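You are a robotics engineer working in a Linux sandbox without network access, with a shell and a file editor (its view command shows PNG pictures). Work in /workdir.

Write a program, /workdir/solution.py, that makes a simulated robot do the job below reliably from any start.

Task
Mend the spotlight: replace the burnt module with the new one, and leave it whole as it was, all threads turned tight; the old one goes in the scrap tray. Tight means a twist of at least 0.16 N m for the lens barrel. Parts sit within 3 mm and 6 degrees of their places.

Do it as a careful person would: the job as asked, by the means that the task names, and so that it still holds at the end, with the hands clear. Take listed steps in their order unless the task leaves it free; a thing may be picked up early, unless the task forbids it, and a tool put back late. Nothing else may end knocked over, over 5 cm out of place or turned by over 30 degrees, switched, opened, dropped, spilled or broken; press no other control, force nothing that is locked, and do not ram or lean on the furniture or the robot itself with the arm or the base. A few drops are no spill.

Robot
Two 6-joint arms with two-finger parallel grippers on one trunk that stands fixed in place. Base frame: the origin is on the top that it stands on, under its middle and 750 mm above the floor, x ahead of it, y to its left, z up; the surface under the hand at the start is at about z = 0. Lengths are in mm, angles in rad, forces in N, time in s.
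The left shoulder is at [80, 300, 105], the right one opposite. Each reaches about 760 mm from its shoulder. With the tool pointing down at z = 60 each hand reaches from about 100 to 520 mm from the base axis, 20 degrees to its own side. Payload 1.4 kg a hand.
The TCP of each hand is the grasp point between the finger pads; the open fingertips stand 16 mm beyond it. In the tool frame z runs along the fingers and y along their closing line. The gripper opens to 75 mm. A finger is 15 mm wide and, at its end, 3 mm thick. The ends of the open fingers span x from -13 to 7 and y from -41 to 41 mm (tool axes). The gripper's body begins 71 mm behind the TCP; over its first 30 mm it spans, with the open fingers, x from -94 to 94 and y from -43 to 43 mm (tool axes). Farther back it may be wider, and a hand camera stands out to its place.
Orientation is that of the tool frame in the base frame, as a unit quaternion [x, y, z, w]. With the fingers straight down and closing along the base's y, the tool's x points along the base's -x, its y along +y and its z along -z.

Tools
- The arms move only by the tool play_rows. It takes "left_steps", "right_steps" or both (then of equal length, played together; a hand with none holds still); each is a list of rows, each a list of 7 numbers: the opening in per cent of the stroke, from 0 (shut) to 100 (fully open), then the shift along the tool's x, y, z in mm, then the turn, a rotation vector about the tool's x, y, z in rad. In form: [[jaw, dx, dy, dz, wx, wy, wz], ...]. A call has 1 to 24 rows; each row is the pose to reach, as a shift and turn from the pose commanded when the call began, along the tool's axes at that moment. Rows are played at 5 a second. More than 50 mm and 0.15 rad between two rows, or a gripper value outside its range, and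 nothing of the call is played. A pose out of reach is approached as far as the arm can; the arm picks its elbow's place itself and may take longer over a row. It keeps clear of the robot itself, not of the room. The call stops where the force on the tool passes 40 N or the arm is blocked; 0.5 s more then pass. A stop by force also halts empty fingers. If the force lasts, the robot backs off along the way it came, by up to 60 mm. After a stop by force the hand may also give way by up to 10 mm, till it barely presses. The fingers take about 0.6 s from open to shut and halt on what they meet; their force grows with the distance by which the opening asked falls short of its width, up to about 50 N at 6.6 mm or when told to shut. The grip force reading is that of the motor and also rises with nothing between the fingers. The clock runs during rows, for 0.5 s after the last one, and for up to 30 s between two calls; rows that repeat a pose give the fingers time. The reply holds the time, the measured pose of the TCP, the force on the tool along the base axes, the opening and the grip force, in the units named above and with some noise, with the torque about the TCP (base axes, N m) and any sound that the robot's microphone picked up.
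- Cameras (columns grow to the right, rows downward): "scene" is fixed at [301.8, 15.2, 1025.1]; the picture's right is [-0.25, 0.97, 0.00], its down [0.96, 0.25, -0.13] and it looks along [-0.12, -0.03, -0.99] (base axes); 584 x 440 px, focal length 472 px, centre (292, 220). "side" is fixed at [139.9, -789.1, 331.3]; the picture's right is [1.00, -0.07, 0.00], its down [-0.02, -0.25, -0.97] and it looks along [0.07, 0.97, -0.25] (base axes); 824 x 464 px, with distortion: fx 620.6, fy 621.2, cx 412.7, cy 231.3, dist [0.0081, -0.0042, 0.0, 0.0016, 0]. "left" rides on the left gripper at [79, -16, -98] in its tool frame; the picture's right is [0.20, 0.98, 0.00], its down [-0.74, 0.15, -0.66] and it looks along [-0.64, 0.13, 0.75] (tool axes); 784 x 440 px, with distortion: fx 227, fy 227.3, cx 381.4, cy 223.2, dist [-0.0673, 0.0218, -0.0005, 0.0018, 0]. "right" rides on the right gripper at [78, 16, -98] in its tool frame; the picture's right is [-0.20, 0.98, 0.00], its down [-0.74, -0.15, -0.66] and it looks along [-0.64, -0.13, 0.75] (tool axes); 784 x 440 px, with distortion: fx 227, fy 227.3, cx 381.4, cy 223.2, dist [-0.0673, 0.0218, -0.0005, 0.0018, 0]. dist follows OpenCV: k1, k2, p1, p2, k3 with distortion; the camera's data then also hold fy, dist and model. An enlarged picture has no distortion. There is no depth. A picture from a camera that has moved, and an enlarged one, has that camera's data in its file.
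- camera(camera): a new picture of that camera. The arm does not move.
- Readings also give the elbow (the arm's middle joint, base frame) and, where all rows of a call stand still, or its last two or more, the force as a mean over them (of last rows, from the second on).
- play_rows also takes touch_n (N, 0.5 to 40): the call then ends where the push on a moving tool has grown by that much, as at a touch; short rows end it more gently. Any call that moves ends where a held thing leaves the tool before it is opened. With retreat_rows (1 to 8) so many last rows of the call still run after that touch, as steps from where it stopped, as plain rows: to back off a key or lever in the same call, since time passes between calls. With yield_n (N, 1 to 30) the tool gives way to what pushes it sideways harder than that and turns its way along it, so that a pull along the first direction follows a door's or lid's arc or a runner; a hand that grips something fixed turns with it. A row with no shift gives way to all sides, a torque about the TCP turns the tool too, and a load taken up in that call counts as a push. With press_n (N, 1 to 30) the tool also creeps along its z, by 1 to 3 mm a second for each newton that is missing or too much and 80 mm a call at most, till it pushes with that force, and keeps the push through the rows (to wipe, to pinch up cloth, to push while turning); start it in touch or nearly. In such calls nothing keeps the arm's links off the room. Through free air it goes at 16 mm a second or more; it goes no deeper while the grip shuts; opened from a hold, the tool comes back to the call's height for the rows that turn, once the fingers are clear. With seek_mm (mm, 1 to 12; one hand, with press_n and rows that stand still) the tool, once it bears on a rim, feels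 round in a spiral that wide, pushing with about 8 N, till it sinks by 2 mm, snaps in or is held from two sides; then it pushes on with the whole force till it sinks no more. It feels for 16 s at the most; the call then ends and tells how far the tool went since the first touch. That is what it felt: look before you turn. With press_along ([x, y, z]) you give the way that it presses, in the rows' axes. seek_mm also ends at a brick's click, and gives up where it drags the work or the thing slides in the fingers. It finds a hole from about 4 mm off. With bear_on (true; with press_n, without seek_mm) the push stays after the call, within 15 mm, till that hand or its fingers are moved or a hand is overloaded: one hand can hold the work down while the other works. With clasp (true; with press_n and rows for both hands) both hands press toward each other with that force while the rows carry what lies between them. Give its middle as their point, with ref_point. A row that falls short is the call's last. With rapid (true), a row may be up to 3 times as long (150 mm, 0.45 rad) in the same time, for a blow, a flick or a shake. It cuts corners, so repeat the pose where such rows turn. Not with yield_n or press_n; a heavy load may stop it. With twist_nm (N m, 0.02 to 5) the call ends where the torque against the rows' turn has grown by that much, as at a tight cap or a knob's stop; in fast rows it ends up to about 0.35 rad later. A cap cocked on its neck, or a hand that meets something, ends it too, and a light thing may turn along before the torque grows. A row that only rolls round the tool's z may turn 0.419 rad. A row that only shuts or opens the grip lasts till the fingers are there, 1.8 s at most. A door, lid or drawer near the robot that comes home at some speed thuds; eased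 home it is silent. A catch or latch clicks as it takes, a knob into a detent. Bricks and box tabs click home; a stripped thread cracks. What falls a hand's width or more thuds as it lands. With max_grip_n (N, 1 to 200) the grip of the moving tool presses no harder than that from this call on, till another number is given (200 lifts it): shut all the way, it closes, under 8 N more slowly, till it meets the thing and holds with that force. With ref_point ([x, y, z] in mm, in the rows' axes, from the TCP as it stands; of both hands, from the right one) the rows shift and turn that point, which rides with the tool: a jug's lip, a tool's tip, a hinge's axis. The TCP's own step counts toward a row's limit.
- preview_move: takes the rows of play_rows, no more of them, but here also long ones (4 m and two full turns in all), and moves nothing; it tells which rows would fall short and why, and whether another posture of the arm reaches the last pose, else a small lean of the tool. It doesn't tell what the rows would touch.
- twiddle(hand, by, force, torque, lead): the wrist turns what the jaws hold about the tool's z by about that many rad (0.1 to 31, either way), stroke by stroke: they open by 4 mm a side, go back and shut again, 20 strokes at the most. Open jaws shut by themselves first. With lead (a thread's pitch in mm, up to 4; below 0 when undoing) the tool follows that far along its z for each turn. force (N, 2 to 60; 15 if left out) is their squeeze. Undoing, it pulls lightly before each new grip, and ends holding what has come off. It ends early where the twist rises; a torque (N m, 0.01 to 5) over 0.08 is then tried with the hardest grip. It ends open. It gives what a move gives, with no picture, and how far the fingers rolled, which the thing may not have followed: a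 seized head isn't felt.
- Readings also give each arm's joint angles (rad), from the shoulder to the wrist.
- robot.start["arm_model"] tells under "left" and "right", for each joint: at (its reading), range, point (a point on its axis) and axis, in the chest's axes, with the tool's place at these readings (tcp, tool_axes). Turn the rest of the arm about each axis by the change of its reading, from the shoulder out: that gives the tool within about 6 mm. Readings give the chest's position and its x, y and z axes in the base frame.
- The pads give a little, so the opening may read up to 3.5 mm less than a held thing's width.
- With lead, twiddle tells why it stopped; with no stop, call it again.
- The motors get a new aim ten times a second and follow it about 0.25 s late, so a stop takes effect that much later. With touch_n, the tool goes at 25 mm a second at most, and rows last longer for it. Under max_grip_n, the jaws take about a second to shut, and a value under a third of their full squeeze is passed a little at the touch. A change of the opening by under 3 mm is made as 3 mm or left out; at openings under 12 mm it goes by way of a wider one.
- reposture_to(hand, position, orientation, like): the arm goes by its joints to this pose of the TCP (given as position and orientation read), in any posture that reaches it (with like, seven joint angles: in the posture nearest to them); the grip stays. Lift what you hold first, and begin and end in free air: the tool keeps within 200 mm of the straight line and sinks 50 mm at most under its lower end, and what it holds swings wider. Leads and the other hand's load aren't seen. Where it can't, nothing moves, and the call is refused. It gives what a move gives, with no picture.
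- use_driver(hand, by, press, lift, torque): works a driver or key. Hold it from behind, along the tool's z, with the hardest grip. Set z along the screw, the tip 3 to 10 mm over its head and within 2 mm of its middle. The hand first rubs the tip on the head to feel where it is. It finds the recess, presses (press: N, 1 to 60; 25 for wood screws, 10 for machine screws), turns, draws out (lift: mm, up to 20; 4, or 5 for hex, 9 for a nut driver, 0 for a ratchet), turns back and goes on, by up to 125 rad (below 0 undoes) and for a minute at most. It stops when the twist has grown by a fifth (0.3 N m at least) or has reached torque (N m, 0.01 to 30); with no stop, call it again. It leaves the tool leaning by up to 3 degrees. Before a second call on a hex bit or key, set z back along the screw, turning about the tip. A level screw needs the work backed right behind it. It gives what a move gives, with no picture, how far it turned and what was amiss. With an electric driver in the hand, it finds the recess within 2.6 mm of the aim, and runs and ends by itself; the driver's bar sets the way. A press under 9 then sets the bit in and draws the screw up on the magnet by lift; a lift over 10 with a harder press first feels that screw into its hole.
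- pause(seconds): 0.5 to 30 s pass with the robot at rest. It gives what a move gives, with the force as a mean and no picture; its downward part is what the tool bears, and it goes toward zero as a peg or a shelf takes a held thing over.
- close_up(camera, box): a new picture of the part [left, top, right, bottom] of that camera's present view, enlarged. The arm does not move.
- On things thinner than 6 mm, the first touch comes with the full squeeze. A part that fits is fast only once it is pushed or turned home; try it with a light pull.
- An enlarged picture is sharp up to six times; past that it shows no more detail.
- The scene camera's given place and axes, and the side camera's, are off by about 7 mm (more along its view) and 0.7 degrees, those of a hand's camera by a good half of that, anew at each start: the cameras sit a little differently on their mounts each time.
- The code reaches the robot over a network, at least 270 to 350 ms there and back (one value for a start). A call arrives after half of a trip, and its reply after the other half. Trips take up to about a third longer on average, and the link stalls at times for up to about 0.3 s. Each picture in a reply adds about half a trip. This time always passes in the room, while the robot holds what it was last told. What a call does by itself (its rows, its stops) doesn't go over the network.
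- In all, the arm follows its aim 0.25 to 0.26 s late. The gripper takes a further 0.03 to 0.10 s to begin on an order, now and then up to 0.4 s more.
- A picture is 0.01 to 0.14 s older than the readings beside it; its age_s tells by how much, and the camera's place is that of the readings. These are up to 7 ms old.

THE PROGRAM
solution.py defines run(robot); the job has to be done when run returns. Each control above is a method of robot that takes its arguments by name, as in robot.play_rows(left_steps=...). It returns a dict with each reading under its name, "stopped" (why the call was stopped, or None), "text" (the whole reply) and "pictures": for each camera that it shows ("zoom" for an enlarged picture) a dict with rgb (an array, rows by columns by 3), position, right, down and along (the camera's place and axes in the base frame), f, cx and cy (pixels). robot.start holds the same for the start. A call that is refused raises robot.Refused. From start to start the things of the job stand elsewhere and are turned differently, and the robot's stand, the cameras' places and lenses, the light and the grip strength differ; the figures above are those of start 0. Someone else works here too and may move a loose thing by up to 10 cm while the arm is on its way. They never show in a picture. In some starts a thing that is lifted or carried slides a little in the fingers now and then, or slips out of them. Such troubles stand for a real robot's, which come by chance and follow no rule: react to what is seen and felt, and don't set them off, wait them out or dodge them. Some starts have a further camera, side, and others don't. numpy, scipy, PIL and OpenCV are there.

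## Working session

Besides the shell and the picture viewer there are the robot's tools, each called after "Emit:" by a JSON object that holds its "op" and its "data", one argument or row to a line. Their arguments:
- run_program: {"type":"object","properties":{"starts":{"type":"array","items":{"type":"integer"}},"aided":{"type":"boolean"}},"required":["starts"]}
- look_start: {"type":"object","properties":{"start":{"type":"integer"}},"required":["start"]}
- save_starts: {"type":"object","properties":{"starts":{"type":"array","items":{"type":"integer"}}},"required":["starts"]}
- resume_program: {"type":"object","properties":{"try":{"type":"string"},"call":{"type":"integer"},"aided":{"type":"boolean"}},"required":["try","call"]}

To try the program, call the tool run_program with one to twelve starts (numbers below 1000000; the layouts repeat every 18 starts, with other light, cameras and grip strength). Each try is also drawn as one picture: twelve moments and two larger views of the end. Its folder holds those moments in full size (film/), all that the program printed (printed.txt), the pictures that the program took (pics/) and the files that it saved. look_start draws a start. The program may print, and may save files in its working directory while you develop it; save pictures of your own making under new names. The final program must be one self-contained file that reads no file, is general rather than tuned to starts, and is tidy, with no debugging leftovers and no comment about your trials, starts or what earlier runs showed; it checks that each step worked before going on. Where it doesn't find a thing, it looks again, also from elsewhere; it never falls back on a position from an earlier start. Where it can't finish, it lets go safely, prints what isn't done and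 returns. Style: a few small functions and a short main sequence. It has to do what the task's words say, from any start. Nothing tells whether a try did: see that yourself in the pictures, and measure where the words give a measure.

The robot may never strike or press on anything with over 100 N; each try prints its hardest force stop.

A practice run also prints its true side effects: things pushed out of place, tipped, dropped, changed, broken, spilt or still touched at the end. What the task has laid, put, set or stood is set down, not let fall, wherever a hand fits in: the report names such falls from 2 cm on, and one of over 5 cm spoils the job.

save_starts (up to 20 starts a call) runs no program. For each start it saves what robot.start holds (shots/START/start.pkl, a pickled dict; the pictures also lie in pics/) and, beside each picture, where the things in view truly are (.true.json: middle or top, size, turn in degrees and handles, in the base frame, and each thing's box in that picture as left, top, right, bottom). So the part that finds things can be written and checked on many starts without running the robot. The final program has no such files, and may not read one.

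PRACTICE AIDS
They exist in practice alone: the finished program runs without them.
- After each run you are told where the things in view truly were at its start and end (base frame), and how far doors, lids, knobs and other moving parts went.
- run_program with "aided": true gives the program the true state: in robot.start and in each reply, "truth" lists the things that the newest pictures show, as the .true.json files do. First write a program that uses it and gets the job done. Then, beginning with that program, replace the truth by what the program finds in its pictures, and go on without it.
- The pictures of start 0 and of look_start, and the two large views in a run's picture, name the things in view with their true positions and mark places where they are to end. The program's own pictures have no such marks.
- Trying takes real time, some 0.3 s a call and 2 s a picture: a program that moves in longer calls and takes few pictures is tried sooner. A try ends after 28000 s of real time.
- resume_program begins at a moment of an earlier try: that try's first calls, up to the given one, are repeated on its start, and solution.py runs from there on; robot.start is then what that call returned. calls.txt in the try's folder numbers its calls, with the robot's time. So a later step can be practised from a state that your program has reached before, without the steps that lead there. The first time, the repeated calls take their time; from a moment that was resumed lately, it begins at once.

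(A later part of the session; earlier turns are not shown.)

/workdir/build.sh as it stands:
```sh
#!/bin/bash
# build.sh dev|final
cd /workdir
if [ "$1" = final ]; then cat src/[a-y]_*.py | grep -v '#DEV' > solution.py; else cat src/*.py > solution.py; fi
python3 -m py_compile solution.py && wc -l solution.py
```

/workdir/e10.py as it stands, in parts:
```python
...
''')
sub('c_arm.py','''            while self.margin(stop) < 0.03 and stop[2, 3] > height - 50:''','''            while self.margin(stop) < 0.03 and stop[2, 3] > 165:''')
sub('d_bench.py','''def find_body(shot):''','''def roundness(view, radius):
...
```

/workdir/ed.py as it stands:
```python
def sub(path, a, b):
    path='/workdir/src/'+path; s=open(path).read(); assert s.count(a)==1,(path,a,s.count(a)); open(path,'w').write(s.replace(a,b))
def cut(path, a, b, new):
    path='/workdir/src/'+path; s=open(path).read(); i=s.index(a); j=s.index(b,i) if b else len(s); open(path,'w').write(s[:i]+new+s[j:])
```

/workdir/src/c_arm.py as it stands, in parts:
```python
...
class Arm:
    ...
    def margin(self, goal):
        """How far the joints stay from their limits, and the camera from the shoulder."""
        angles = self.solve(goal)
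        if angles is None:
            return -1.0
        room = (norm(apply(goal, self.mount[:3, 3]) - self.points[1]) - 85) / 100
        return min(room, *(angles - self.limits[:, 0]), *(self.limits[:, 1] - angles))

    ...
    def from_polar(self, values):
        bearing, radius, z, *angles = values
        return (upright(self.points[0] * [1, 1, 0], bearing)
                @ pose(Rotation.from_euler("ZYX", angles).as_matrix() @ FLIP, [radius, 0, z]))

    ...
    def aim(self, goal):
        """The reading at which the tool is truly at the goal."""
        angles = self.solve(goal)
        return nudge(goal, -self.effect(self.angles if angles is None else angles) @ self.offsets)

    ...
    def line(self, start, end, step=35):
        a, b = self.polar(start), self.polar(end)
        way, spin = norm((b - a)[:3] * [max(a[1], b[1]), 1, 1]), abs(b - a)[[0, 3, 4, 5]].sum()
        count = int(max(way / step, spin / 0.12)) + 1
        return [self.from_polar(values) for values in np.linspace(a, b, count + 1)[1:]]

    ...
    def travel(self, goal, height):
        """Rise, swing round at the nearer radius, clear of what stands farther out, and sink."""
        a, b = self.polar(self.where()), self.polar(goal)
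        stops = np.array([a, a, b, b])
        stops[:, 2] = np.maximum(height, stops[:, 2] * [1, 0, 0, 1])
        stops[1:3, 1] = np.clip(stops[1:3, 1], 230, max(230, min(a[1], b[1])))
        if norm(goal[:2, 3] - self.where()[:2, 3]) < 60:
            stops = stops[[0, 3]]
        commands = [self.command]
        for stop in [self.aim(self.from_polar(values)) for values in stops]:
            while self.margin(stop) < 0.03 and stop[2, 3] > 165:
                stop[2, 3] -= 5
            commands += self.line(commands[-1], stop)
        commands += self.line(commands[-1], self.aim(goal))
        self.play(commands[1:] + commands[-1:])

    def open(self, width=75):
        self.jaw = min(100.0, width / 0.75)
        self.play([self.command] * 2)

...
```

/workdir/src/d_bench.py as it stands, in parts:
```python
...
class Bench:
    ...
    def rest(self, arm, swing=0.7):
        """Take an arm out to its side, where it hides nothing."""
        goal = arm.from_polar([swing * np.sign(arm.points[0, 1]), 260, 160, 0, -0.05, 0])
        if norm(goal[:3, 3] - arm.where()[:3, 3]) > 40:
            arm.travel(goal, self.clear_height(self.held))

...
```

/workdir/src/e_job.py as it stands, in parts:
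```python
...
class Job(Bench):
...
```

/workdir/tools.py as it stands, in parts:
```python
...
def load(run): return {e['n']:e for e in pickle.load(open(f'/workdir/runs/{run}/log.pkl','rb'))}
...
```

Emit:
{"op": "run_program", "data": {
  "starts": [113,119,3,121,122,123,124,125,126,127,128,129],
  "aided": true
}}

```text
start 113: the program ran to its end; ended at 820 s after 438 calls; force stops 0; side effects: none; picture: runs/030_start113/film.png
truly, at the start (base frame, mm): spotlight body middle [157.0, 0.0, 41.0], turned -137.0 degrees; new module middle [286.0, -195.0, 9.0], turned -151.0 degrees; reflector cup middle [157.0, 0.0, 96.0], turned -137.0 degrees; lens barrel middle [157.0, 0.0, 91.0], turned -137.0 degrees; burnt module middle [157.0, 0.0, 83.0], turned -137.0 degrees; scrap top [255.0, 240.0, 4.0], turned -87.0 degrees; scrap tray middle [255.0, 240.0, 14.0], turned -87.0 degrees; leaflet middle [546.0, 127.0, 133.0], turned -106.0 degrees; blue tote middle [625.0, -450.0, 50.0], turned -91.0 degrees
truly, at the end (base frame, mm): spotlight body middle [157.0, 0.0, 41.0], turned -137.0 degrees; new module middle [157.0, 0.0, 83.0], turned -137.0 degrees; reflector cup middle [158.0, 0.0, 96.0], turned -120.0 degrees; lens barrel middle [157.0, 0.0, 91.0], turned -123.0 degrees; burnt module middle [253.0, 238.0, 13.0], turned -4.0 degrees; scrap top [255.0, 240.0, 4.0], turned -87.0 degrees; scrap tray middle [255.0, 240.0, 14.0], turned -87.0 degrees; blue tote middle [625.0, -450.0, 50.0], turned -91.0 degrees; leaflet middle [546.0, 127.0, 133.0], turned -106.0 degrees
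Setback: the left arm did not get where it was sent
Setback: the left arm did not get where it was sent
Setback: the left arm did not get where it was sent
Setback: the left arm did not get where it was sent
Setback: the left arm did not get where it was sent
Setback: the left arm did not get where it was sent

start 119: the program ran to its end; ended at 712 s after 368 calls; force stops 0; side effects: none; picture: runs/030_start119/film.png
truly, at the start (base frame, mm): spotlight body middle [214.0, 9.0, 41.0], turned -105.0 degrees; new module middle [383.0, -103.0, 9.0], turned -104.0 degrees; reflector cup middle [214.0, 9.0, 96.0], turned -105.0 degrees; lens barrel middle [214.0, 9.0, 91.0], turned -105.0 degrees; burnt module middle [214.0, 9.0, 83.0], turned -105.0 degrees; scrap top [305.0, 190.0, 4.0], turned -87.0 degrees; scrap tray middle [305.0, 190.0, 14.0], turned -87.0 degrees; leaflet middle [602.0, 56.0, 133.0], turned -99.0 degrees; blue tote middle [675.0, -500.0, 50.0], turned -91.0 degrees
truly, at the end (base frame, mm): spotlight body middle [214.0, 9.0, 41.0], turned -105.0 degrees; new module middle [214.0, 10.0, 83.0], turned -105.0 degrees; reflector cup middle [214.0, 10.0, 96.0], turned -90.0 degrees; lens barrel middle [214.0, 9.0, 91.0], turned -150.0 degrees; burnt module middle [307.0, 192.0, 13.0], turned -66.0 degrees; scrap top [305.0, 190.0, 4.0], turned -87.0 degrees; scrap tray middle [305.0, 190.0, 14.0], turned -87.0 degrees; blue tote middle [675.0, -500.0, 50.0], turned -91.0 degrees
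Setback: the right arm did not get where it was sent
Setback: the right arm did not get where it was sent
Setback: the right arm did not get where it was sent
Setback: the right arm did not get where it was sent
Setback: the right arm did not get where it was sent
Setback: the right arm did not get where it was sent
Setback: the new module is not where it should be

start 3: the program ran to its end; ended at 23 s after 15 calls; force stops 0; side effects: none; picture: runs/030_start3/film.png
truly, at the start (base frame, mm): spotlight body middle [207.0, -152.0, 41.0], turned -27.0 degrees; new module middle [221.0, 116.0, 9.0], turned -40.0 degrees; reflector cup middle [206.0, -152.0, 96.0], turned -27.0 degrees; lens barrel middle [207.0, -152.0, 91.0], turned -27.0 degrees; burnt module middle [207.0, -152.0, 83.0], turned -27.0 degrees; scrap top [205.0, 240.0, 4.0], turned -87.0 degrees; scrap tray middle [205.0, 240.0, 14.0], turned -87.0 degrees; blue tote middle [575.0, -450.0, 50.0], turned -91.0 degrees; leaflet middle [569.0, -62.0, 133.0], turned -93.0 degrees
truly, at the end (base frame, mm): spotlight body middle [207.0, -152.0, 41.0], turned -27.0 degrees; new module middle [221.0, 116.0, 9.0], turned -40.0 degrees; reflector cup middle [206.0, -152.0, 96.0], turned -27.0 degrees; lens barrel middle [207.0, -152.0, 91.0], turned -27.0 degrees; burnt module middle [207.0, -152.0, 83.0], turned -27.0 degrees; scrap top [205.0, 240.0, 4.0], turned -87.0 degrees; scrap tray middle [205.0, 240.0, 14.0], turned -87.0 degrees; blue tote middle [575.0, -450.0, 50.0], turned -91.0 degrees
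Setback: the right arm did not get where it was sent
Setback: the right arm did not get where it was sent
Setback: the right arm did not get where it was sent
Setback: the right arm did not get where it was sent
Setback: the right arm did not get where it was sent
Setback: the right arm did not get where it was sent
Setback: the right arm did not get where it was sent
Setback: the right arm did not get where it was sent
Not done: take_off lens barrel, take_off reflector cup, scrap burnt module, put_on new module, put_on reflector cup, screw_on lens barrel, scrap burnt module

start 121: the program ran to its end; ended at 678 s after 331 calls; force stops 0; side effects: none; picture: runs/030_start121/film.png
truly, at the start (base frame, mm): spotlight body middle [303.0, -106.0, 41.0], turned -71.0 degrees; new module middle [451.0, -112.0, 9.0], turned -143.0 degrees; reflector cup middle [303.0, -106.0, 96.0], turned -71.0 degrees; lens barrel middle [303.0, -106.0, 91.0], turned -71.0 degrees; burnt module middle [303.0, -106.0, 83.0], turned -71.0 degrees; scrap top [305.0, 90.0, 4.0], turned -87.0 degrees; scrap tray middle [305.0, 90.0, 14.0], turned -87.0 degrees; leaflet middle [640.0, -152.0, 133.0], turned -94.0 degrees; blue tote middle [675.0, -600.0, 50.0], turned -91.0 degrees
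truly, at the end (base frame, mm): spotlight body middle [303.0, -106.0, 41.0], turned -71.0 degrees; new module middle [302.0, -107.0, 83.0], turned 109.0 degrees; reflector cup middle [302.0, -107.0, 96.0], turned -70.0 degrees; lens barrel middle [303.0, -106.0, 91.0], turned -116.0 degrees; burnt module middle [309.0, 85.0, 13.0], turned -52.0 degrees; scrap top [305.0, 90.0, 4.0], turned -87.0 degrees; scrap tray middle [305.0, 90.0, 14.0], turned -87.0 degrees
Setback: the right arm did not get where it was sent
Setback: the right arm did not get where it was sent
Setback: the right arm did not get where it was sent
Setback: the right arm did not get where it was sent
Setback: the right arm did not get where it was sent
Setback: the right arm did not get where it was sent
Setback: the right arm did not get where it was sent

start 122: the program ran to its end; ended at 698 s after 345 calls; force stops 0; side effects: none; picture: runs/030_start122/film.png
truly, at the start (base frame, mm): spotlight body middle [209.0, 45.0, 41.0], turned -85.0 degrees; new module middle [230.0, -195.0, 9.0], turned 159.0 degrees; reflector cup middle [209.0, 45.0, 96.0], turned -85.0 degrees; lens barrel middle [209.0, 45.0, 91.0], turned -85.0 degrees; burnt module middle [209.0, 45.0, 83.0], turned -85.0 degrees; scrap top [305.0, 290.0, 4.0], turned -87.0 degrees; scrap tray middle [305.0, 290.0, 14.0], turned -87.0 degrees; blue tote middle [675.0, -400.0, 50.0], turned -91.0 degrees; leaflet middle [641.0, 98.0, 133.0], turned -101.0 degrees
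truly, at the end (base frame, mm): spotlight body middle [209.0, 45.0, 41.0], turned -85.0 degrees; new module middle [209.0, 45.0, 83.0], turned -85.0 degrees; reflector cup middle [208.0, 45.0, 96.0], turned -99.0 degrees; lens barrel middle [209.0, 45.0, 91.0], turned -127.0 degrees; burnt module middle [309.0, 295.0, 13.0], turned -29.0 degrees; scrap top [305.0, 290.0, 4.0], turned -87.0 degrees; scrap tray middle [305.0, 290.0, 14.0], turned -87.0 degrees; blue tote middle [675.0, -400.0, 50.0], turned -91.0 degrees
Setback: the right arm did not get where it was sent
Setback: the reflector cup is not where it should be

start 123: the program ran to its end; ended at 649 s after 304 calls; force stops 0; side effects: none; picture: runs/030_start123/film.png
truly, at the start (base frame, mm): spotlight body middle [384.0, -144.0, 41.0], turned -164.0 degrees; new module middle [241.0, -182.0, 9.0], turned 99.0 degrees; reflector cup middle [384.0, -144.0, 96.0], turned -164.0 degrees; lens barrel middle [384.0, -144.0, 91.0], turned -164.0 degrees; burnt module middle [384.0, -144.0, 83.0], turned -164.0 degrees; scrap top [305.0, 140.0, 4.0], turned -87.0 degrees; scrap tray middle [305.0, 140.0, 14.0], turned -87.0 degrees; leaflet middle [651.0, -120.0, 133.0], turned -79.0 degrees; blue tote middle [675.0, -550.0, 50.0], turned -91.0 degrees
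truly, at the end (base frame, mm): spotlight body middle [384.0, -144.0, 41.0], turned -164.0 degrees; new module middle [384.0, -144.0, 83.0], turned 16.0 degrees; reflector cup middle [384.0, -144.0, 96.0], turned -164.0 degrees; lens barrel middle [384.0, -144.0, 91.0], turned 149.0 degrees; burnt module middle [305.0, 127.0, 13.0], turned -99.0 degrees; scrap top [305.0, 140.0, 4.0], turned -87.0 degrees; scrap tray middle [305.0, 140.0, 14.0], turned -87.0 degrees; blue tote middle [675.0, -550.0, 50.0], turned -91.0 degrees
Setback: the right arm did not get where it was sent
Setback: the right arm did not get where it was sent
Setback: the right arm did not get where it was sent
Setback: the right arm did not get where it was sent
Setback: the right arm did not get where it was sent
Setback: the right arm did not get where it was sent
Setback: the right arm did not get where it was sent

start 124: the program ran to its end; ended at 797 s after 419 calls; force stops 0; side effects: none; picture: runs/030_start124/film.png
truly, at the start (base frame, mm): spotlight body middle [359.0, 42.0, 41.0], turned -136.0 degrees; new module middle [250.0, -205.0, 9.0], turned -159.0 degrees; reflector cup middle [359.0, 42.0, 96.0], turned -136.0 degrees; lens barrel middle [359.0, 42.0, 91.0], turned -136.0 degrees; burnt module middle [359.0, 42.0, 83.0], turned -136.0 degrees; scrap top [305.0, 290.0, 4.0], turned -87.0 degrees; scrap tray middle [305.0, 290.0, 14.0], turned -87.0 degrees; blue tote middle [675.0, -400.0, 50.0], turned -91.0 degrees; leaflet middle [669.0, 31.0, 133.0], turned -100.0 degrees
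truly, at the end (base frame, mm): spotlight body middle [359.0, 42.0, 41.0], turned -136.0 degrees; new module middle [358.0, 42.0, 83.0], turned -136.0 degrees; reflector cup middle [358.0, 42.0, 96.0], turned -138.0 degrees; lens barrel middle [359.0, 42.0, 91.0], turned -95.0 degrees; burnt module middle [306.0, 287.0, 13.0], turned -68.0 degrees; scrap top [305.0, 290.0, 4.0], turned -87.0 degrees; scrap tray middle [305.0, 290.0, 14.0], turned -87.0 degrees; blue tote middle [675.0, -400.0, 50.0], turned -91.0 degrees
Setback: the right arm did not get where it was sent
Setback: the right arm did not get where it was sent
Setback: the right arm did not get where it was sent
Setback: the right arm did not get where it was sent
Setback: the right arm did not get where it was sent
Setback: the right arm did not get where it was sent
Setback: the right arm did not get where it was sent
Setback: the new module is not where it should be

start 125: the program ran to its end; ended at 654 s after 317 calls; force stops 0; side effects: none; picture: runs/030_start125/film.png
truly, at the start (base frame, mm): spotlight body middle [286.0, 85.0, 41.0], turned -40.0 degrees; new module middle [441.0, -25.0, 9.0], turned -92.0 degrees; reflector cup middle [286.0, 85.0, 96.0], turned -40.0 degrees; lens barrel middle [286.0, 85.0, 91.0], turned -40.0 degrees; burnt module middle [286.0, 85.0, 83.0], turned -40.0 degrees; scrap top [305.0, 290.0, 4.0], turned -87.0 degrees; scrap tray middle [305.0, 290.0, 14.0], turned -87.0 degrees; blue tote middle [675.0, -400.0, 50.0], turned -91.0 degrees; leaflet middle [667.0, 32.0, 133.0], turned -90.0 degrees
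truly, at the end (base frame, mm): spotlight body middle [286.0, 85.0, 41.0], turned -40.0 degrees; new module middle [286.0, 86.0, 83.0], turned -40.0 degrees; reflector cup middle [286.0, 86.0, 96.0], turned -32.0 degrees; lens barrel middle [286.0, 85.0, 91.0], turned -121.0 degrees; burnt module middle [307.0, 291.0, 13.0], turned 0.0 degrees; scrap top [305.0, 290.0, 4.0], turned -87.0 degrees; scrap tray middle [305.0, 290.0, 14.0], turned -87.0 degrees; blue tote middle [675.0, -400.0, 50.0], turned -91.0 degrees
Setback: the right arm did not get where it was sent
Setback: the right arm did not get where it was sent
Setback: the right arm did not get where it was sent
Setback: the part slipped from the left hand

start 126: the program ran to its end; ended at 9 s after 8 calls; force stops 0; side effects: none; picture: runs/030_start126/film.png
truly, at the start (base frame, mm): spotlight body middle [235.0, 17.0, 41.0], turned -67.0 degrees; new module middle [192.0, -181.0, 9.0], turned -35.0 degrees; reflector cup middle [235.0, 17.0, 96.0], turned -67.0 degrees; lens barrel middle [235.0, 17.0, 91.0], turned -67.0 degrees; burnt module middle [235.0, 17.0, 83.0], turned -67.0 degrees; scrap top [255.0, 290.0, 4.0], turned -87.0 degrees; scrap tray middle [255.0, 290.0, 14.0], turned -87.0 degrees; leaflet middle [570.0, 91.0, 133.0], turned -76.0 degrees; blue tote middle [625.0, -400.0, 50.0], turned -91.0 degrees
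truly, at the end (base frame, mm): spotlight body middle [235.0, 17.0, 41.0], turned -67.0 degrees; new module middle [192.0, -181.0, 9.0], turned -35.0 degrees; reflector cup middle [235.0, 17.0, 96.0], turned -67.0 degrees; lens barrel middle [235.0, 17.0, 91.0], turned -67.0 degrees; burnt module middle [235.0, 17.0, 83.0], turned -67.0 degrees; scrap top [255.0, 290.0, 4.0], turned -87.0 degrees; scrap tray middle [255.0, 290.0, 14.0], turned -87.0 degrees; leaflet middle [570.0, 91.0, 133.0], turned -76.0 degrees; blue tote middle [625.0, -400.0, 50.0], turned -91.0 degrees
Setback: the right arm did not get where it was sent
Setback: the right arm did not get where it was sent
Setback: the right arm did not get where it was sent
Setback: the right arm did not get where it was sent
Setback: the right arm did not get where it was sent
Setback: the right arm did not get where it was sent
Setback: the right arm did not get where it was sent
Setback: the right arm did not get where it was sent
Not done: take_off lens barrel, take_off reflector cup, scrap burnt module, put_on new module, put_on reflector cup, screw_on lens barrel, scrap burnt module

start 127: the program ran to its end; ended at 653 s after 319 calls; force stops 0; side effects: none; picture: runs/030_start127/film.png
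truly, at the start (base frame, mm): spotlight body middle [155.0, -66.0, 41.0], turned -50.0 degrees; new module middle [218.0, -205.0, 9.0], turned -7.0 degrees; reflector cup middle [155.0, -66.0, 96.0], turned -50.0 degrees; lens barrel middle [155.0, -66.0, 91.0], turned -50.0 degrees; burnt module middle [155.0, -66.0, 83.0], turned -50.0 degrees; scrap top [205.0, 140.0, 4.0], turned -87.0 degrees; scrap tray middle [205.0, 140.0, 14.0], turned -87.0 degrees; leaflet middle [430.0, -43.0, 133.0], turned -77.0 degrees; blue tote middle [575.0, -550.0, 50.0], turned -91.0 degrees
truly, at the end (base frame, mm): spotlight body middle [155.0, -66.0, 41.0], turned -50.0 degrees; new module middle [155.0, -65.0, 83.0], turned 130.0 degrees; reflector cup middle [155.0, -66.0, 96.0], turned -51.0 degrees; lens barrel middle [155.0, -66.0, 91.0], turned -91.0 degrees; burnt module middle [207.0, 135.0, 13.0], turned -46.0 degrees; scrap top [205.0, 140.0, 4.0], turned -87.0 degrees; blue tote middle [575.0, -550.0, 50.0], turned -91.0 degrees; scrap tray middle [205.0, 140.0, 14.0], turned -87.0 degrees

start 128: the program ran to its end; ended at 693 s after 351 calls; force stops 0; side effects: none; picture: runs/030_start128/film.png
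truly, at the start (base frame, mm): spotlight body middle [363.0, -54.0, 41.0], turned -63.0 degrees; new module middle [355.0, -259.0, 9.0], turned -86.0 degrees; reflector cup middle [363.0, -54.0, 96.0], turned -63.0 degrees; lens barrel middle [363.0, -54.0, 91.0], turned -63.0 degrees; burnt module middle [363.0, -54.0, 83.0], turned -63.0 degrees; scrap top [305.0, 140.0, 4.0], turned -87.0 degrees; scrap tray middle [305.0, 140.0, 14.0], turned -87.0 degrees; leaflet middle [612.0, -120.0, 133.0], turned -93.0 degrees; blue tote middle [675.0, -550.0, 50.0], turned -91.0 degrees
truly, at the end (base frame, mm): spotlight body middle [363.0, -54.0, 41.0], turned -63.0 degrees; new module middle [362.0, -54.0, 83.0], turned -63.0 degrees; reflector cup middle [362.0, -54.0, 96.0], turned -65.0 degrees; lens barrel middle [363.0, -54.0, 91.0], turned -107.0 degrees; burnt module middle [306.0, 143.0, 13.0], turned -46.0 degrees; scrap top [305.0, 140.0, 4.0], turned -87.0 degrees; scrap tray middle [305.0, 140.0, 14.0], turned -87.0 degrees; blue tote middle [675.0, -550.0, 50.0], turned -91.0 degrees
Setback: the right arm did not get where it was sent
Setback: the right arm did not get where it was sent
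Setback: the right arm did not get where it was sent
Setback: the right arm did not get where it was sent
Setback: the left arm did not get where it was sent

start 129: the program ran to its end; ended at 713 s after 350 calls; force stops 0; side effects: none; picture: runs/030_start129/film.png
truly, at the start (base frame, mm): spotlight body middle [207.0, -152.0, 41.0], turned -27.0 degrees; new module middle [221.0, 116.0, 9.0], turned -40.0 degrees; reflector cup middle [206.0, -152.0, 96.0], turned -27.0 degrees; lens barrel middle [207.0, -152.0, 91.0], turned -27.0 degrees; burnt module middle [207.0, -152.0, 83.0], turned -27.0 degrees; scrap top [205.0, 240.0, 4.0], turned -87.0 degrees; scrap tray middle [205.0, 240.0, 14.0], turned -87.0 degrees; blue tote middle [575.0, -450.0, 50.0], turned -91.0 degrees; leaflet middle [569.0, -62.0, 133.0], turned -93.0 degrees
truly, at the end (base frame, mm): spotlight body middle [207.0, -152.0, 41.0], turned -27.0 degrees; new module middle [207.0, -152.0, 83.0], turned -28.0 degrees; reflector cup middle [206.0, -152.0, 96.0], turned -19.0 degrees; lens barrel middle [207.0, -152.0, 91.0], turned -75.0 degrees; burnt module middle [206.0, 241.0, 13.0], turned 99.0 degrees; scrap top [205.0, 240.0, 4.0], turned -87.0 degrees; scrap tray middle [205.0, 240.0, 14.0], turned -87.0 degrees; blue tote middle [575.0, -450.0, 50.0], turned -91.0 degrees
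Setback: the right arm did not get where it was sent
Setback: the right arm did not get where it was sent
Setback: the right arm did not get where it was sent
Setback: the right arm did not get where it was sent
Setback: the right arm did not get where it was sent
Setback: the right arm did not get where it was sent
Setback: the right arm did not get where it was sent
Setback: the part slipped from the right hand
```

```bash
cd /workdir && cat > e15.py <<'E'
from ed import *
sub('c_arm.py','''        for stop in [self.aim(self.from_polar(values)) for values in stops]:
            while self.margin(stop) < 0.03 and stop[2, 3] > 165:
                stop[2, 3] -= 5
            commands += self.line(commands[-1], stop)
''','''        for stop in stops:    # the fingers lean out farther where the joints need it
            ways = [self.aim(self.from_polar(stop - [0, 0, 0, 0, lean, 0])) for lean in (0, 0.12, 0.25)]
            commands += self.line(commands[-1], max(ways, key=lambda T: min(self.margin(T), 0.05)))
''')
E
python3 e15.py; ./build.sh dev; cat > s19.py <<'E'
exec(open('tools.py').read())
worst=[]
for f in sorted(glob.glob('shots/*/start.pkl')):
    class R: start=pickle.load(open(f,'rb'))
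    j=Job(R())
    for a in j.arms:
        a.play=lambda cs,a=a: worst.append((round(float(min(a.margin(c) for c in cs)),3),f,a.side))
        j.rest(a)
print(sorted(worst)[:6],len(worst))
E
python3 s19.py; grep -h -B1 "did not get where" runs/030_start*/dev.txt | grep -v TROUBLE | grep -v '^--' | awk '{print $1,$2,$4,$7,$8,$9}' | awk -F'[][ ]+' '$3+0>30' | head -20;  grep -B1 "did not get where" runs/030_start113/dev.txt | grep -v TROUBLE | cut -c1-400 | head -3
```

```text
1280 solution.py
[(0.059, 'shots/54/start.pkl', 'right'), (0.06, 'shots/18/start.pkl', 'right'), (0.063, 'shots/0/start.pkl', 'right'), (0.063, 'shots/36/start.pkl', 'right'), (0.066, 'shots/45/start.pkl', 'right'), (0.066, 'shots/9/start.pkl', 'right')] 116
[0 5s]    play l 14  p [389.7 294.7 145.9] lag [-130.8  172.8   14.1] [ 2.1 -4.5 40.1] F [-2.1, 0.4, -1.0] Mz -0.01 open 75.0 left hand out of reach, approached as far as the arm can: row 1 (row 1: joint 4 at its end (1 is at the shoulder); short by 4.0 mm and 0.0 rad)
[0 6s]    play l 13  p [390.4 295.3 146.6] lag [-131.5  172.2   13.4] [ 2.1 -4.3 40.1] F [-0.5, -0.3, 0.1] Mz 0.0 open 75.0 left hand out of reach, approached as far as the arm can: row 1 (row 1: joint 4 at its end (1 is at the shoulder); short by 6.0 mm and 0.0 rad)
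[0 7s]    play l 14  p [390.  295.2 146.8] lag [-131.1  172.3   13.2] [ 2.1 -4.5 40.1] F [-1.1, -0.2, -1.3] Mz 0.0 open 75.0 left hand out of reach, approached as far as the arm can: row 1 (row 1: joint 4 at its end (1 is at the shoulder); short by 5.0 mm and 0.0 rad)
```

Emit:
{"op": "run_program", "data": {
  "starts": [3,126,130,131,132,133,134,135,136,137,138,139],
  "aided": true
}}

```text
start 3: the program ran to its end; ended at 820 s after 416 calls; force stops 0; side effects: none; picture: runs/031_start3/film.png
truly, at the start (base frame, mm): spotlight body middle [207.0, -152.0, 41.0], turned -27.0 degrees; new module middle [221.0, 116.0, 9.0], turned -40.0 degrees; reflector cup middle [206.0, -152.0, 96.0], turned -27.0 degrees; lens barrel middle [207.0, -152.0, 91.0], turned -27.0 degrees; burnt module middle [207.0, -152.0, 83.0], turned -27.0 degrees; scrap top [205.0, 240.0, 4.0], turned -87.0 degrees; scrap tray middle [205.0, 240.0, 14.0], turned -87.0 degrees; blue tote middle [575.0, -450.0, 50.0], turned -91.0 degrees; leaflet middle [569.0, -62.0, 133.0], turned -93.0 degrees
truly, at the end (base frame, mm): spotlight body middle [207.0, -152.0, 41.0], turned -27.0 degrees; new module middle [207.0, -153.0, 83.0], turned -27.0 degrees; reflector cup middle [207.0, -153.0, 96.0], turned -53.0 degrees; lens barrel middle [207.0, -152.0, 91.0], turned -31.0 degrees; burnt module middle [206.0, 243.0, 13.0], turned 95.0 degrees; scrap top [205.0, 240.0, 4.0], turned -87.0 degrees; scrap tray middle [205.0, 240.0, 14.0], turned -87.0 degrees; blue tote middle [575.0, -450.0, 50.0], turned -91.0 degrees
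Setback: the part slipped from the left hand

start 126: the program ran to its end; ended at 781 s after 397 calls; force stops 0; side effects: none; picture: runs/031_start126/film.png
truly, at the start (base frame, mm): spotlight body middle [235.0, 17.0, 41.0], turned -67.0 degrees; new module middle [192.0, -181.0, 9.0], turned -35.0 degrees; reflector cup middle [235.0, 17.0, 96.0], turned -67.0 degrees; lens barrel middle [235.0, 17.0, 91.0], turned -67.0 degrees; burnt module middle [235.0, 17.0, 83.0], turned -67.0 degrees; scrap top [255.0, 290.0, 4.0], turned -87.0 degrees; scrap tray middle [255.0, 290.0, 14.0], turned -87.0 degrees; leaflet middle [570.0, 91.0, 133.0], turned -76.0 degrees; blue tote middle [625.0, -400.0, 50.0], turned -91.0 degrees
truly, at the end (base frame, mm): spotlight body middle [235.0, 17.0, 41.0], turned -67.0 degrees; new module middle [235.0, 17.0, 83.0], turned -67.0 degrees; reflector cup middle [235.0, 17.0, 96.0], turned -72.0 degrees; lens barrel middle [235.0, 17.0, 91.0], turned -92.0 degrees; burnt module middle [253.0, 289.0, 13.0], turned 62.0 degrees; scrap top [255.0, 290.0, 4.0], turned -87.0 degrees; scrap tray middle [255.0, 290.0, 14.0], turned -87.0 degrees; blue tote middle [625.0, -400.0, 50.0], turned -91.0 degrees
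Setback: the part slipped from the right hand

start 130: the program ran to its end; ended at 968 s after 466 calls; force stops 0; side effects: none; picture: runs/031_start130/film.png
truly, at the start (base frame, mm): spotlight body middle [274.0, -203.0, 41.0], turned -104.0 degrees; new module middle [316.0, 16.0, 9.0], turned 176.0 degrees; reflector cup middle [274.0, -203.0, 96.0], turned -104.0 degrees; lens barrel middle [274.0, -203.0, 91.0], turned -104.0 degrees; burnt module middle [274.0, -203.0, 83.0], turned -104.0 degrees; scrap top [255.0, 190.0, 4.0], turned -87.0 degrees; scrap tray middle [255.0, 190.0, 14.0], turned -87.0 degrees; blue tote middle [625.0, -500.0, 50.0], turned -91.0 degrees; leaflet middle [642.0, 0.0, 133.0], turned -85.0 degrees
truly, at the end (base frame, mm): spotlight body middle [274.0, -204.0, 41.0], turned -104.0 degrees; new module middle [275.0, -204.0, 83.0], turned 76.0 degrees; reflector cup middle [275.0, -204.0, 96.0], turned -86.0 degrees; lens barrel middle [274.0, -204.0, 91.0], turned -163.0 degrees; burnt module middle [261.0, 208.0, 13.0], turned 47.0 degrees; scrap top [255.0, 190.0, 4.0], turned -87.0 degrees; scrap tray middle [255.0, 190.0, 14.0], turned -87.0 degrees; blue tote middle [625.0, -500.0, 50.0], turned -91.0 degrees
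Setback: the burnt module does not come to rest at its place
Setback: the burnt module does not come to rest at its place
Setback: the burnt module does not come to rest at its place

start 131: the program ran to its end; ended at 793 s after 416 calls; force stops 0; side effects: none; picture: runs/031_start131/film.png
truly, at the start (base frame, mm): spotlight body middle [157.0, 0.0, 41.0], turned -137.0 degrees; new module middle [286.0, -195.0, 9.0], turned -151.0 degrees; reflector cup middle [157.0, 0.0, 96.0], turned -137.0 degrees; lens barrel middle [157.0, 0.0, 91.0], turned -137.0 degrees; burnt module middle [157.0, 0.0, 83.0], turned -137.0 degrees; scrap top [255.0, 240.0, 4.0], turned -87.0 degrees; scrap tray middle [255.0, 240.0, 14.0], turned -87.0 degrees; leaflet middle [546.0, 127.0, 133.0], turned -106.0 degrees; blue tote middle [625.0, -450.0, 50.0], turned -91.0 degrees
truly, at the end (base frame, mm): spotlight body middle [157.0, 0.0, 41.0], turned -137.0 degrees; new module middle [157.0, -1.0, 83.0], turned -137.0 degrees; reflector cup middle [157.0, -1.0, 96.0], turned -140.0 degrees; lens barrel middle [157.0, 0.0, 91.0], turned -180.0 degrees; burnt module middle [252.0, 239.0, 13.0], turned -27.0 degrees; scrap top [255.0, 240.0, 4.0], turned -87.0 degrees; scrap tray middle [255.0, 240.0, 14.0], turned -87.0 degrees; blue tote middle [625.0, -450.0, 50.0], turned -91.0 degrees

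start 132: the program ran to its end; ended at 711 s after 306 calls; force stops 0; side effects: none; picture: runs/031_start132/film.png
truly, at the start (base frame, mm): spotlight body middle [264.0, -79.0, 41.0], turned -87.0 degrees; new module middle [294.0, -197.0, 9.0], turned -170.0 degrees; reflector cup middle [264.0, -79.0, 96.0], turned -87.0 degrees; lens barrel middle [264.0, -79.0, 91.0], turned -87.0 degrees; burnt module middle [264.0, -79.0, 83.0], turned -87.0 degrees; scrap top [255.0, 140.0, 4.0], turned -87.0 degrees; scrap tray middle [255.0, 140.0, 14.0], turned -87.0 degrees; leaflet middle [565.0, 14.0, 133.0], turned -104.0 degrees; blue tote middle [625.0, -550.0, 50.0], turned -91.0 degrees
truly, at the end (base frame, mm): spotlight body middle [264.0, -79.0, 41.0], turned -87.0 degrees; new module middle [294.0, -197.0, 9.0], turned -170.0 degrees; reflector cup middle [271.0, -180.0, 19.0], turned 106.0 degrees; lens barrel middle [399.0, -247.0, 29.0], turned 179.0 degrees; burnt module middle [264.0, -79.0, 83.0], turned -87.0 degrees; scrap top [255.0, 140.0, 4.0], turned -87.0 degrees; scrap tray middle [255.0, 140.0, 14.0], turned -87.0 degrees; blue tote middle [625.0, -550.0, 50.0], turned -91.0 degrees
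Setback: the part slipped from the right hand
Setback: the reflector cup is not to be found upright
Setback: the reflector cup is not to be found upright
Setback: the reflector cup is not to be found upright
Setback: the reflector cup is not to be found upright
Setback: the reflector cup is not to be found upright
Setback: the reflector cup is not to be found upright
Setback: the reflector cup is not to be found upright
Not done: take_off reflector cup, scrap burnt module, put_on new module, put_on reflector cup, screw_on lens barrel, scrap burnt module

start 133: the program ran to its end; ended at 703 s after 337 calls; force stops 0; side effects: none; picture: runs/031_start133/film.png
truly, at the start (base frame, mm): spotlight body middle [364.0, -111.0, 41.0], turned -63.0 degrees; new module middle [239.0, -255.0, 9.0], turned -54.0 degrees; reflector cup middle [364.0, -111.0, 96.0], turned -63.0 degrees; lens barrel middle [364.0, -111.0, 91.0], turned -63.0 degrees; burnt module middle [364.0, -111.0, 83.0], turned -63.0 degrees; scrap top [305.0, 140.0, 4.0], turned -87.0 degrees; scrap tray middle [305.0, 140.0, 14.0], turned -87.0 degrees; leaflet middle [607.0, -154.0, 133.0], turned -95.0 degrees; blue tote middle [675.0, -550.0, 50.0], turned -91.0 degrees
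truly, at the end (base frame, mm): spotlight body middle [364.0, -111.0, 41.0], turned -63.0 degrees; new module middle [364.0, -111.0, 83.0], turned -63.0 degrees; reflector cup middle [364.0, -111.0, 96.0], turned -64.0 degrees; lens barrel middle [364.0, -111.0, 91.0], turned -105.0 degrees; burnt module middle [312.0, 151.0, 13.0], turned -34.0 degrees; scrap top [305.0, 140.0, 4.0], turned -87.0 degrees; scrap tray middle [305.0, 140.0, 14.0], turned -87.0 degrees; blue tote middle [675.0, -550.0, 50.0], turned -91.0 degrees
Setback: the part slipped from the right hand

start 134: the program ran to its end; ended at 819 s after 446 calls; force stops 0; side effects: none; picture: runs/031_start134/film.png
truly, at the start (base frame, mm): spotlight body middle [295.0, -54.0, 41.0], turned -84.0 degrees; new module middle [283.0, -182.0, 9.0], turned 130.0 degrees; reflector cup middle [295.0, -54.0, 96.0], turned -84.0 degrees; lens barrel middle [295.0, -54.0, 91.0], turned -84.0 degrees; burnt module middle [295.0, -54.0, 83.0], turned -84.0 degrees; scrap top [305.0, 190.0, 4.0], turned -87.0 degrees; scrap tray middle [305.0, 190.0, 14.0], turned -87.0 degrees; leaflet middle [543.0, -75.0, 133.0], turned -91.0 degrees; blue tote middle [675.0, -500.0, 50.0], turned -91.0 degrees
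truly, at the end (base frame, mm): spotlight body middle [295.0, -54.0, 41.0], turned -84.0 degrees; new module middle [295.0, -54.0, 83.0], turned -85.0 degrees; reflector cup middle [296.0, -53.0, 96.0], turned -87.0 degrees; lens barrel middle [295.0, -54.0, 91.0], turned -90.0 degrees; burnt module middle [305.0, 191.0, 13.0], turned -52.0 degrees; scrap top [305.0, 190.0, 4.0], turned -87.0 degrees; scrap tray middle [305.0, 190.0, 14.0], turned -87.0 degrees; blue tote middle [675.0, -500.0, 50.0], turned -91.0 degrees
Setback: the new module is not where it should be

start 135: the program ran to its end; ended at 684 s after 344 calls; force stops 0; side effects: none; picture: runs/031_start135/film.png
truly, at the start (base frame, mm): spotlight body middle [181.0, -90.0, 41.0], turned -67.0 degrees; new module middle [369.0, -83.0, 9.0], turned 133.0 degrees; reflector cup middle [181.0, -90.0, 96.0], turned -67.0 degrees; lens barrel middle [181.0, -90.0, 91.0], turned -67.0 degrees; burnt module middle [181.0, -90.0, 83.0], turned -67.0 degrees; scrap top [305.0, 190.0, 4.0], turned -87.0 degrees; scrap tray middle [305.0, 190.0, 14.0], turned -87.0 degrees; leaflet middle [607.0, 60.0, 133.0], turned -107.0 degrees; blue tote middle [675.0, -500.0, 50.0], turned -91.0 degrees
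truly, at the end (base frame, mm): spotlight body middle [181.0, -90.0, 41.0], turned -67.0 degrees; new module middle [182.0, -90.0, 83.0], turned 113.0 degrees; reflector cup middle [182.0, -90.0, 96.0], turned -105.0 degrees; lens barrel middle [181.0, -90.0, 91.0], turned -113.0 degrees; burnt module middle [312.0, 199.0, 13.0], turned -32.0 degrees; scrap top [305.0, 190.0, 4.0], turned -87.0 degrees; scrap tray middle [305.0, 190.0, 14.0], turned -87.0 degrees; blue tote middle [675.0, -500.0, 50.0], turned -91.0 degrees
Setback: the spotlight is not where it was

start 136: the program ran to its end; ended at 659 s after 313 calls; force stops 0; side effects: none; picture: runs/031_start136/film.png
truly, at the start (base frame, mm): spotlight body middle [339.0, -89.0, 41.0], turned -59.0 degrees; new module middle [405.0, -239.0, 9.0], turned -118.0 degrees; reflector cup middle [339.0, -89.0, 96.0], turned -59.0 degrees; lens barrel middle [339.0, -89.0, 91.0], turned -59.0 degrees; burnt module middle [339.0, -89.0, 83.0], turned -59.0 degrees; scrap top [305.0, 190.0, 4.0], turned -87.0 degrees; scrap tray middle [305.0, 190.0, 14.0], turned -87.0 degrees; leaflet middle [594.0, -67.0, 133.0], turned -99.0 degrees; blue tote middle [675.0, -500.0, 50.0], turned -91.0 degrees
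truly, at the end (base frame, mm): spotlight body middle [339.0, -89.0, 41.0], turned -59.0 degrees; new module middle [338.0, -89.0, 83.0], turned 121.0 degrees; reflector cup middle [338.0, -89.0, 96.0], turned -68.0 degrees; lens barrel middle [339.0, -89.0, 91.0], turned -108.0 degrees; burnt module middle [310.0, 190.0, 13.0], turned -28.0 degrees; scrap top [305.0, 190.0, 4.0], turned -87.0 degrees; scrap tray middle [305.0, 190.0, 14.0], turned -87.0 degrees; blue tote middle [675.0, -500.0, 50.0], turned -91.0 degrees

start 137: the program ran to its end; ended at 680 s after 344 calls; force stops 0; side effects: none; picture: runs/031_start137/film.png
truly, at the start (base frame, mm): spotlight body middle [214.0, 9.0, 41.0], turned -105.0 degrees; new module middle [383.0, -103.0, 9.0], turned -104.0 degrees; reflector cup middle [214.0, 9.0, 96.0], turned -105.0 degrees; lens barrel middle [214.0, 9.0, 91.0], turned -105.0 degrees; burnt module middle [214.0, 9.0, 83.0], turned -105.0 degrees; scrap top [305.0, 190.0, 4.0], turned -87.0 degrees; scrap tray middle [305.0, 190.0, 14.0], turned -87.0 degrees; leaflet middle [602.0, 56.0, 133.0], turned -99.0 degrees; blue tote middle [675.0, -500.0, 50.0], turned -91.0 degrees
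truly, at the end (base frame, mm): spotlight body middle [214.0, 9.0, 41.0], turned -105.0 degrees; new module middle [214.0, 9.0, 83.0], turned -104.0 degrees; reflector cup middle [215.0, 10.0, 96.0], turned -106.0 degrees; lens barrel middle [214.0, 9.0, 91.0], turned -144.0 degrees; burnt module middle [307.0, 192.0, 13.0], turned -64.0 degrees; scrap top [305.0, 190.0, 4.0], turned -87.0 degrees; scrap tray middle [305.0, 190.0, 14.0], turned -87.0 degrees; blue tote middle [675.0, -500.0, 50.0], turned -91.0 degrees
Setback: the new module is not where it should be

start 138: the program ran to its end; ended at 687 s after 339 calls; force stops 0; side effects: none; picture: runs/031_start138/film.png
truly, at the start (base frame, mm): spotlight body middle [294.0, 62.0, 41.0], turned -14.0 degrees; new module middle [216.0, -159.0, 9.0], turned 75.0 degrees; reflector cup middle [294.0, 62.0, 96.0], turned -14.0 degrees; lens barrel middle [294.0, 62.0, 91.0], turned -14.0 degrees; burnt module middle [294.0, 62.0, 83.0], turned -14.0 degrees; scrap top [255.0, 290.0, 4.0], turned -87.0 degrees; scrap tray middle [255.0, 290.0, 14.0], turned -87.0 degrees; blue tote middle [625.0, -400.0, 50.0], turned -91.0 degrees; leaflet middle [626.0, -7.0, 133.0], turned -83.0 degrees
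truly, at the end (base frame, mm): spotlight body middle [294.0, 62.0, 41.0], turned -14.0 degrees; new module middle [295.0, 62.0, 83.0], turned 166.0 degrees; reflector cup middle [295.0, 62.0, 96.0], turned -51.0 degrees; lens barrel middle [294.0, 62.0, 91.0], turned -56.0 degrees; burnt module middle [255.0, 286.0, 13.0], turned 115.0 degrees; scrap top [255.0, 290.0, 4.0], turned -87.0 degrees; scrap tray middle [255.0, 290.0, 14.0], turned -87.0 degrees; blue tote middle [625.0, -400.0, 50.0], turned -91.0 degrees

start 139: the program ran to its end; ended at 729 s after 388 calls; force stops 0; side effects: none; picture: runs/031_start139/film.png
truly, at the start (base frame, mm): spotlight body middle [303.0, -106.0, 41.0], turned -71.0 degrees; new module middle [451.0, -112.0, 9.0], turned -143.0 degrees; reflector cup middle [303.0, -106.0, 96.0], turned -71.0 degrees; lens barrel middle [303.0, -106.0, 91.0], turned -71.0 degrees; burnt module middle [303.0, -106.0, 83.0], turned -71.0 degrees; scrap top [305.0, 90.0, 4.0], turned -87.0 degrees; scrap tray middle [305.0, 90.0, 14.0], turned -87.0 degrees; leaflet middle [640.0, -152.0, 133.0], turned -94.0 degrees; blue tote middle [675.0, -600.0, 50.0], turned -91.0 degrees
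truly, at the end (base frame, mm): spotlight body middle [303.0, -106.0, 41.0], turned -71.0 degrees; new module middle [303.0, -107.0, 83.0], turned 110.0 degrees; reflector cup middle [303.0, -106.0, 96.0], turned -64.0 degrees; lens barrel middle [303.0, -106.0, 91.0], turned -110.0 degrees; burnt module middle [305.0, 85.0, 13.0], turned -52.0 degrees; scrap top [305.0, 90.0, 4.0], turned -87.0 degrees; scrap tray middle [305.0, 90.0, 14.0], turned -87.0 degrees; blue tote middle [675.0, -600.0, 50.0], turned -91.0 degrees
Setback: the new module is not where it should be
```

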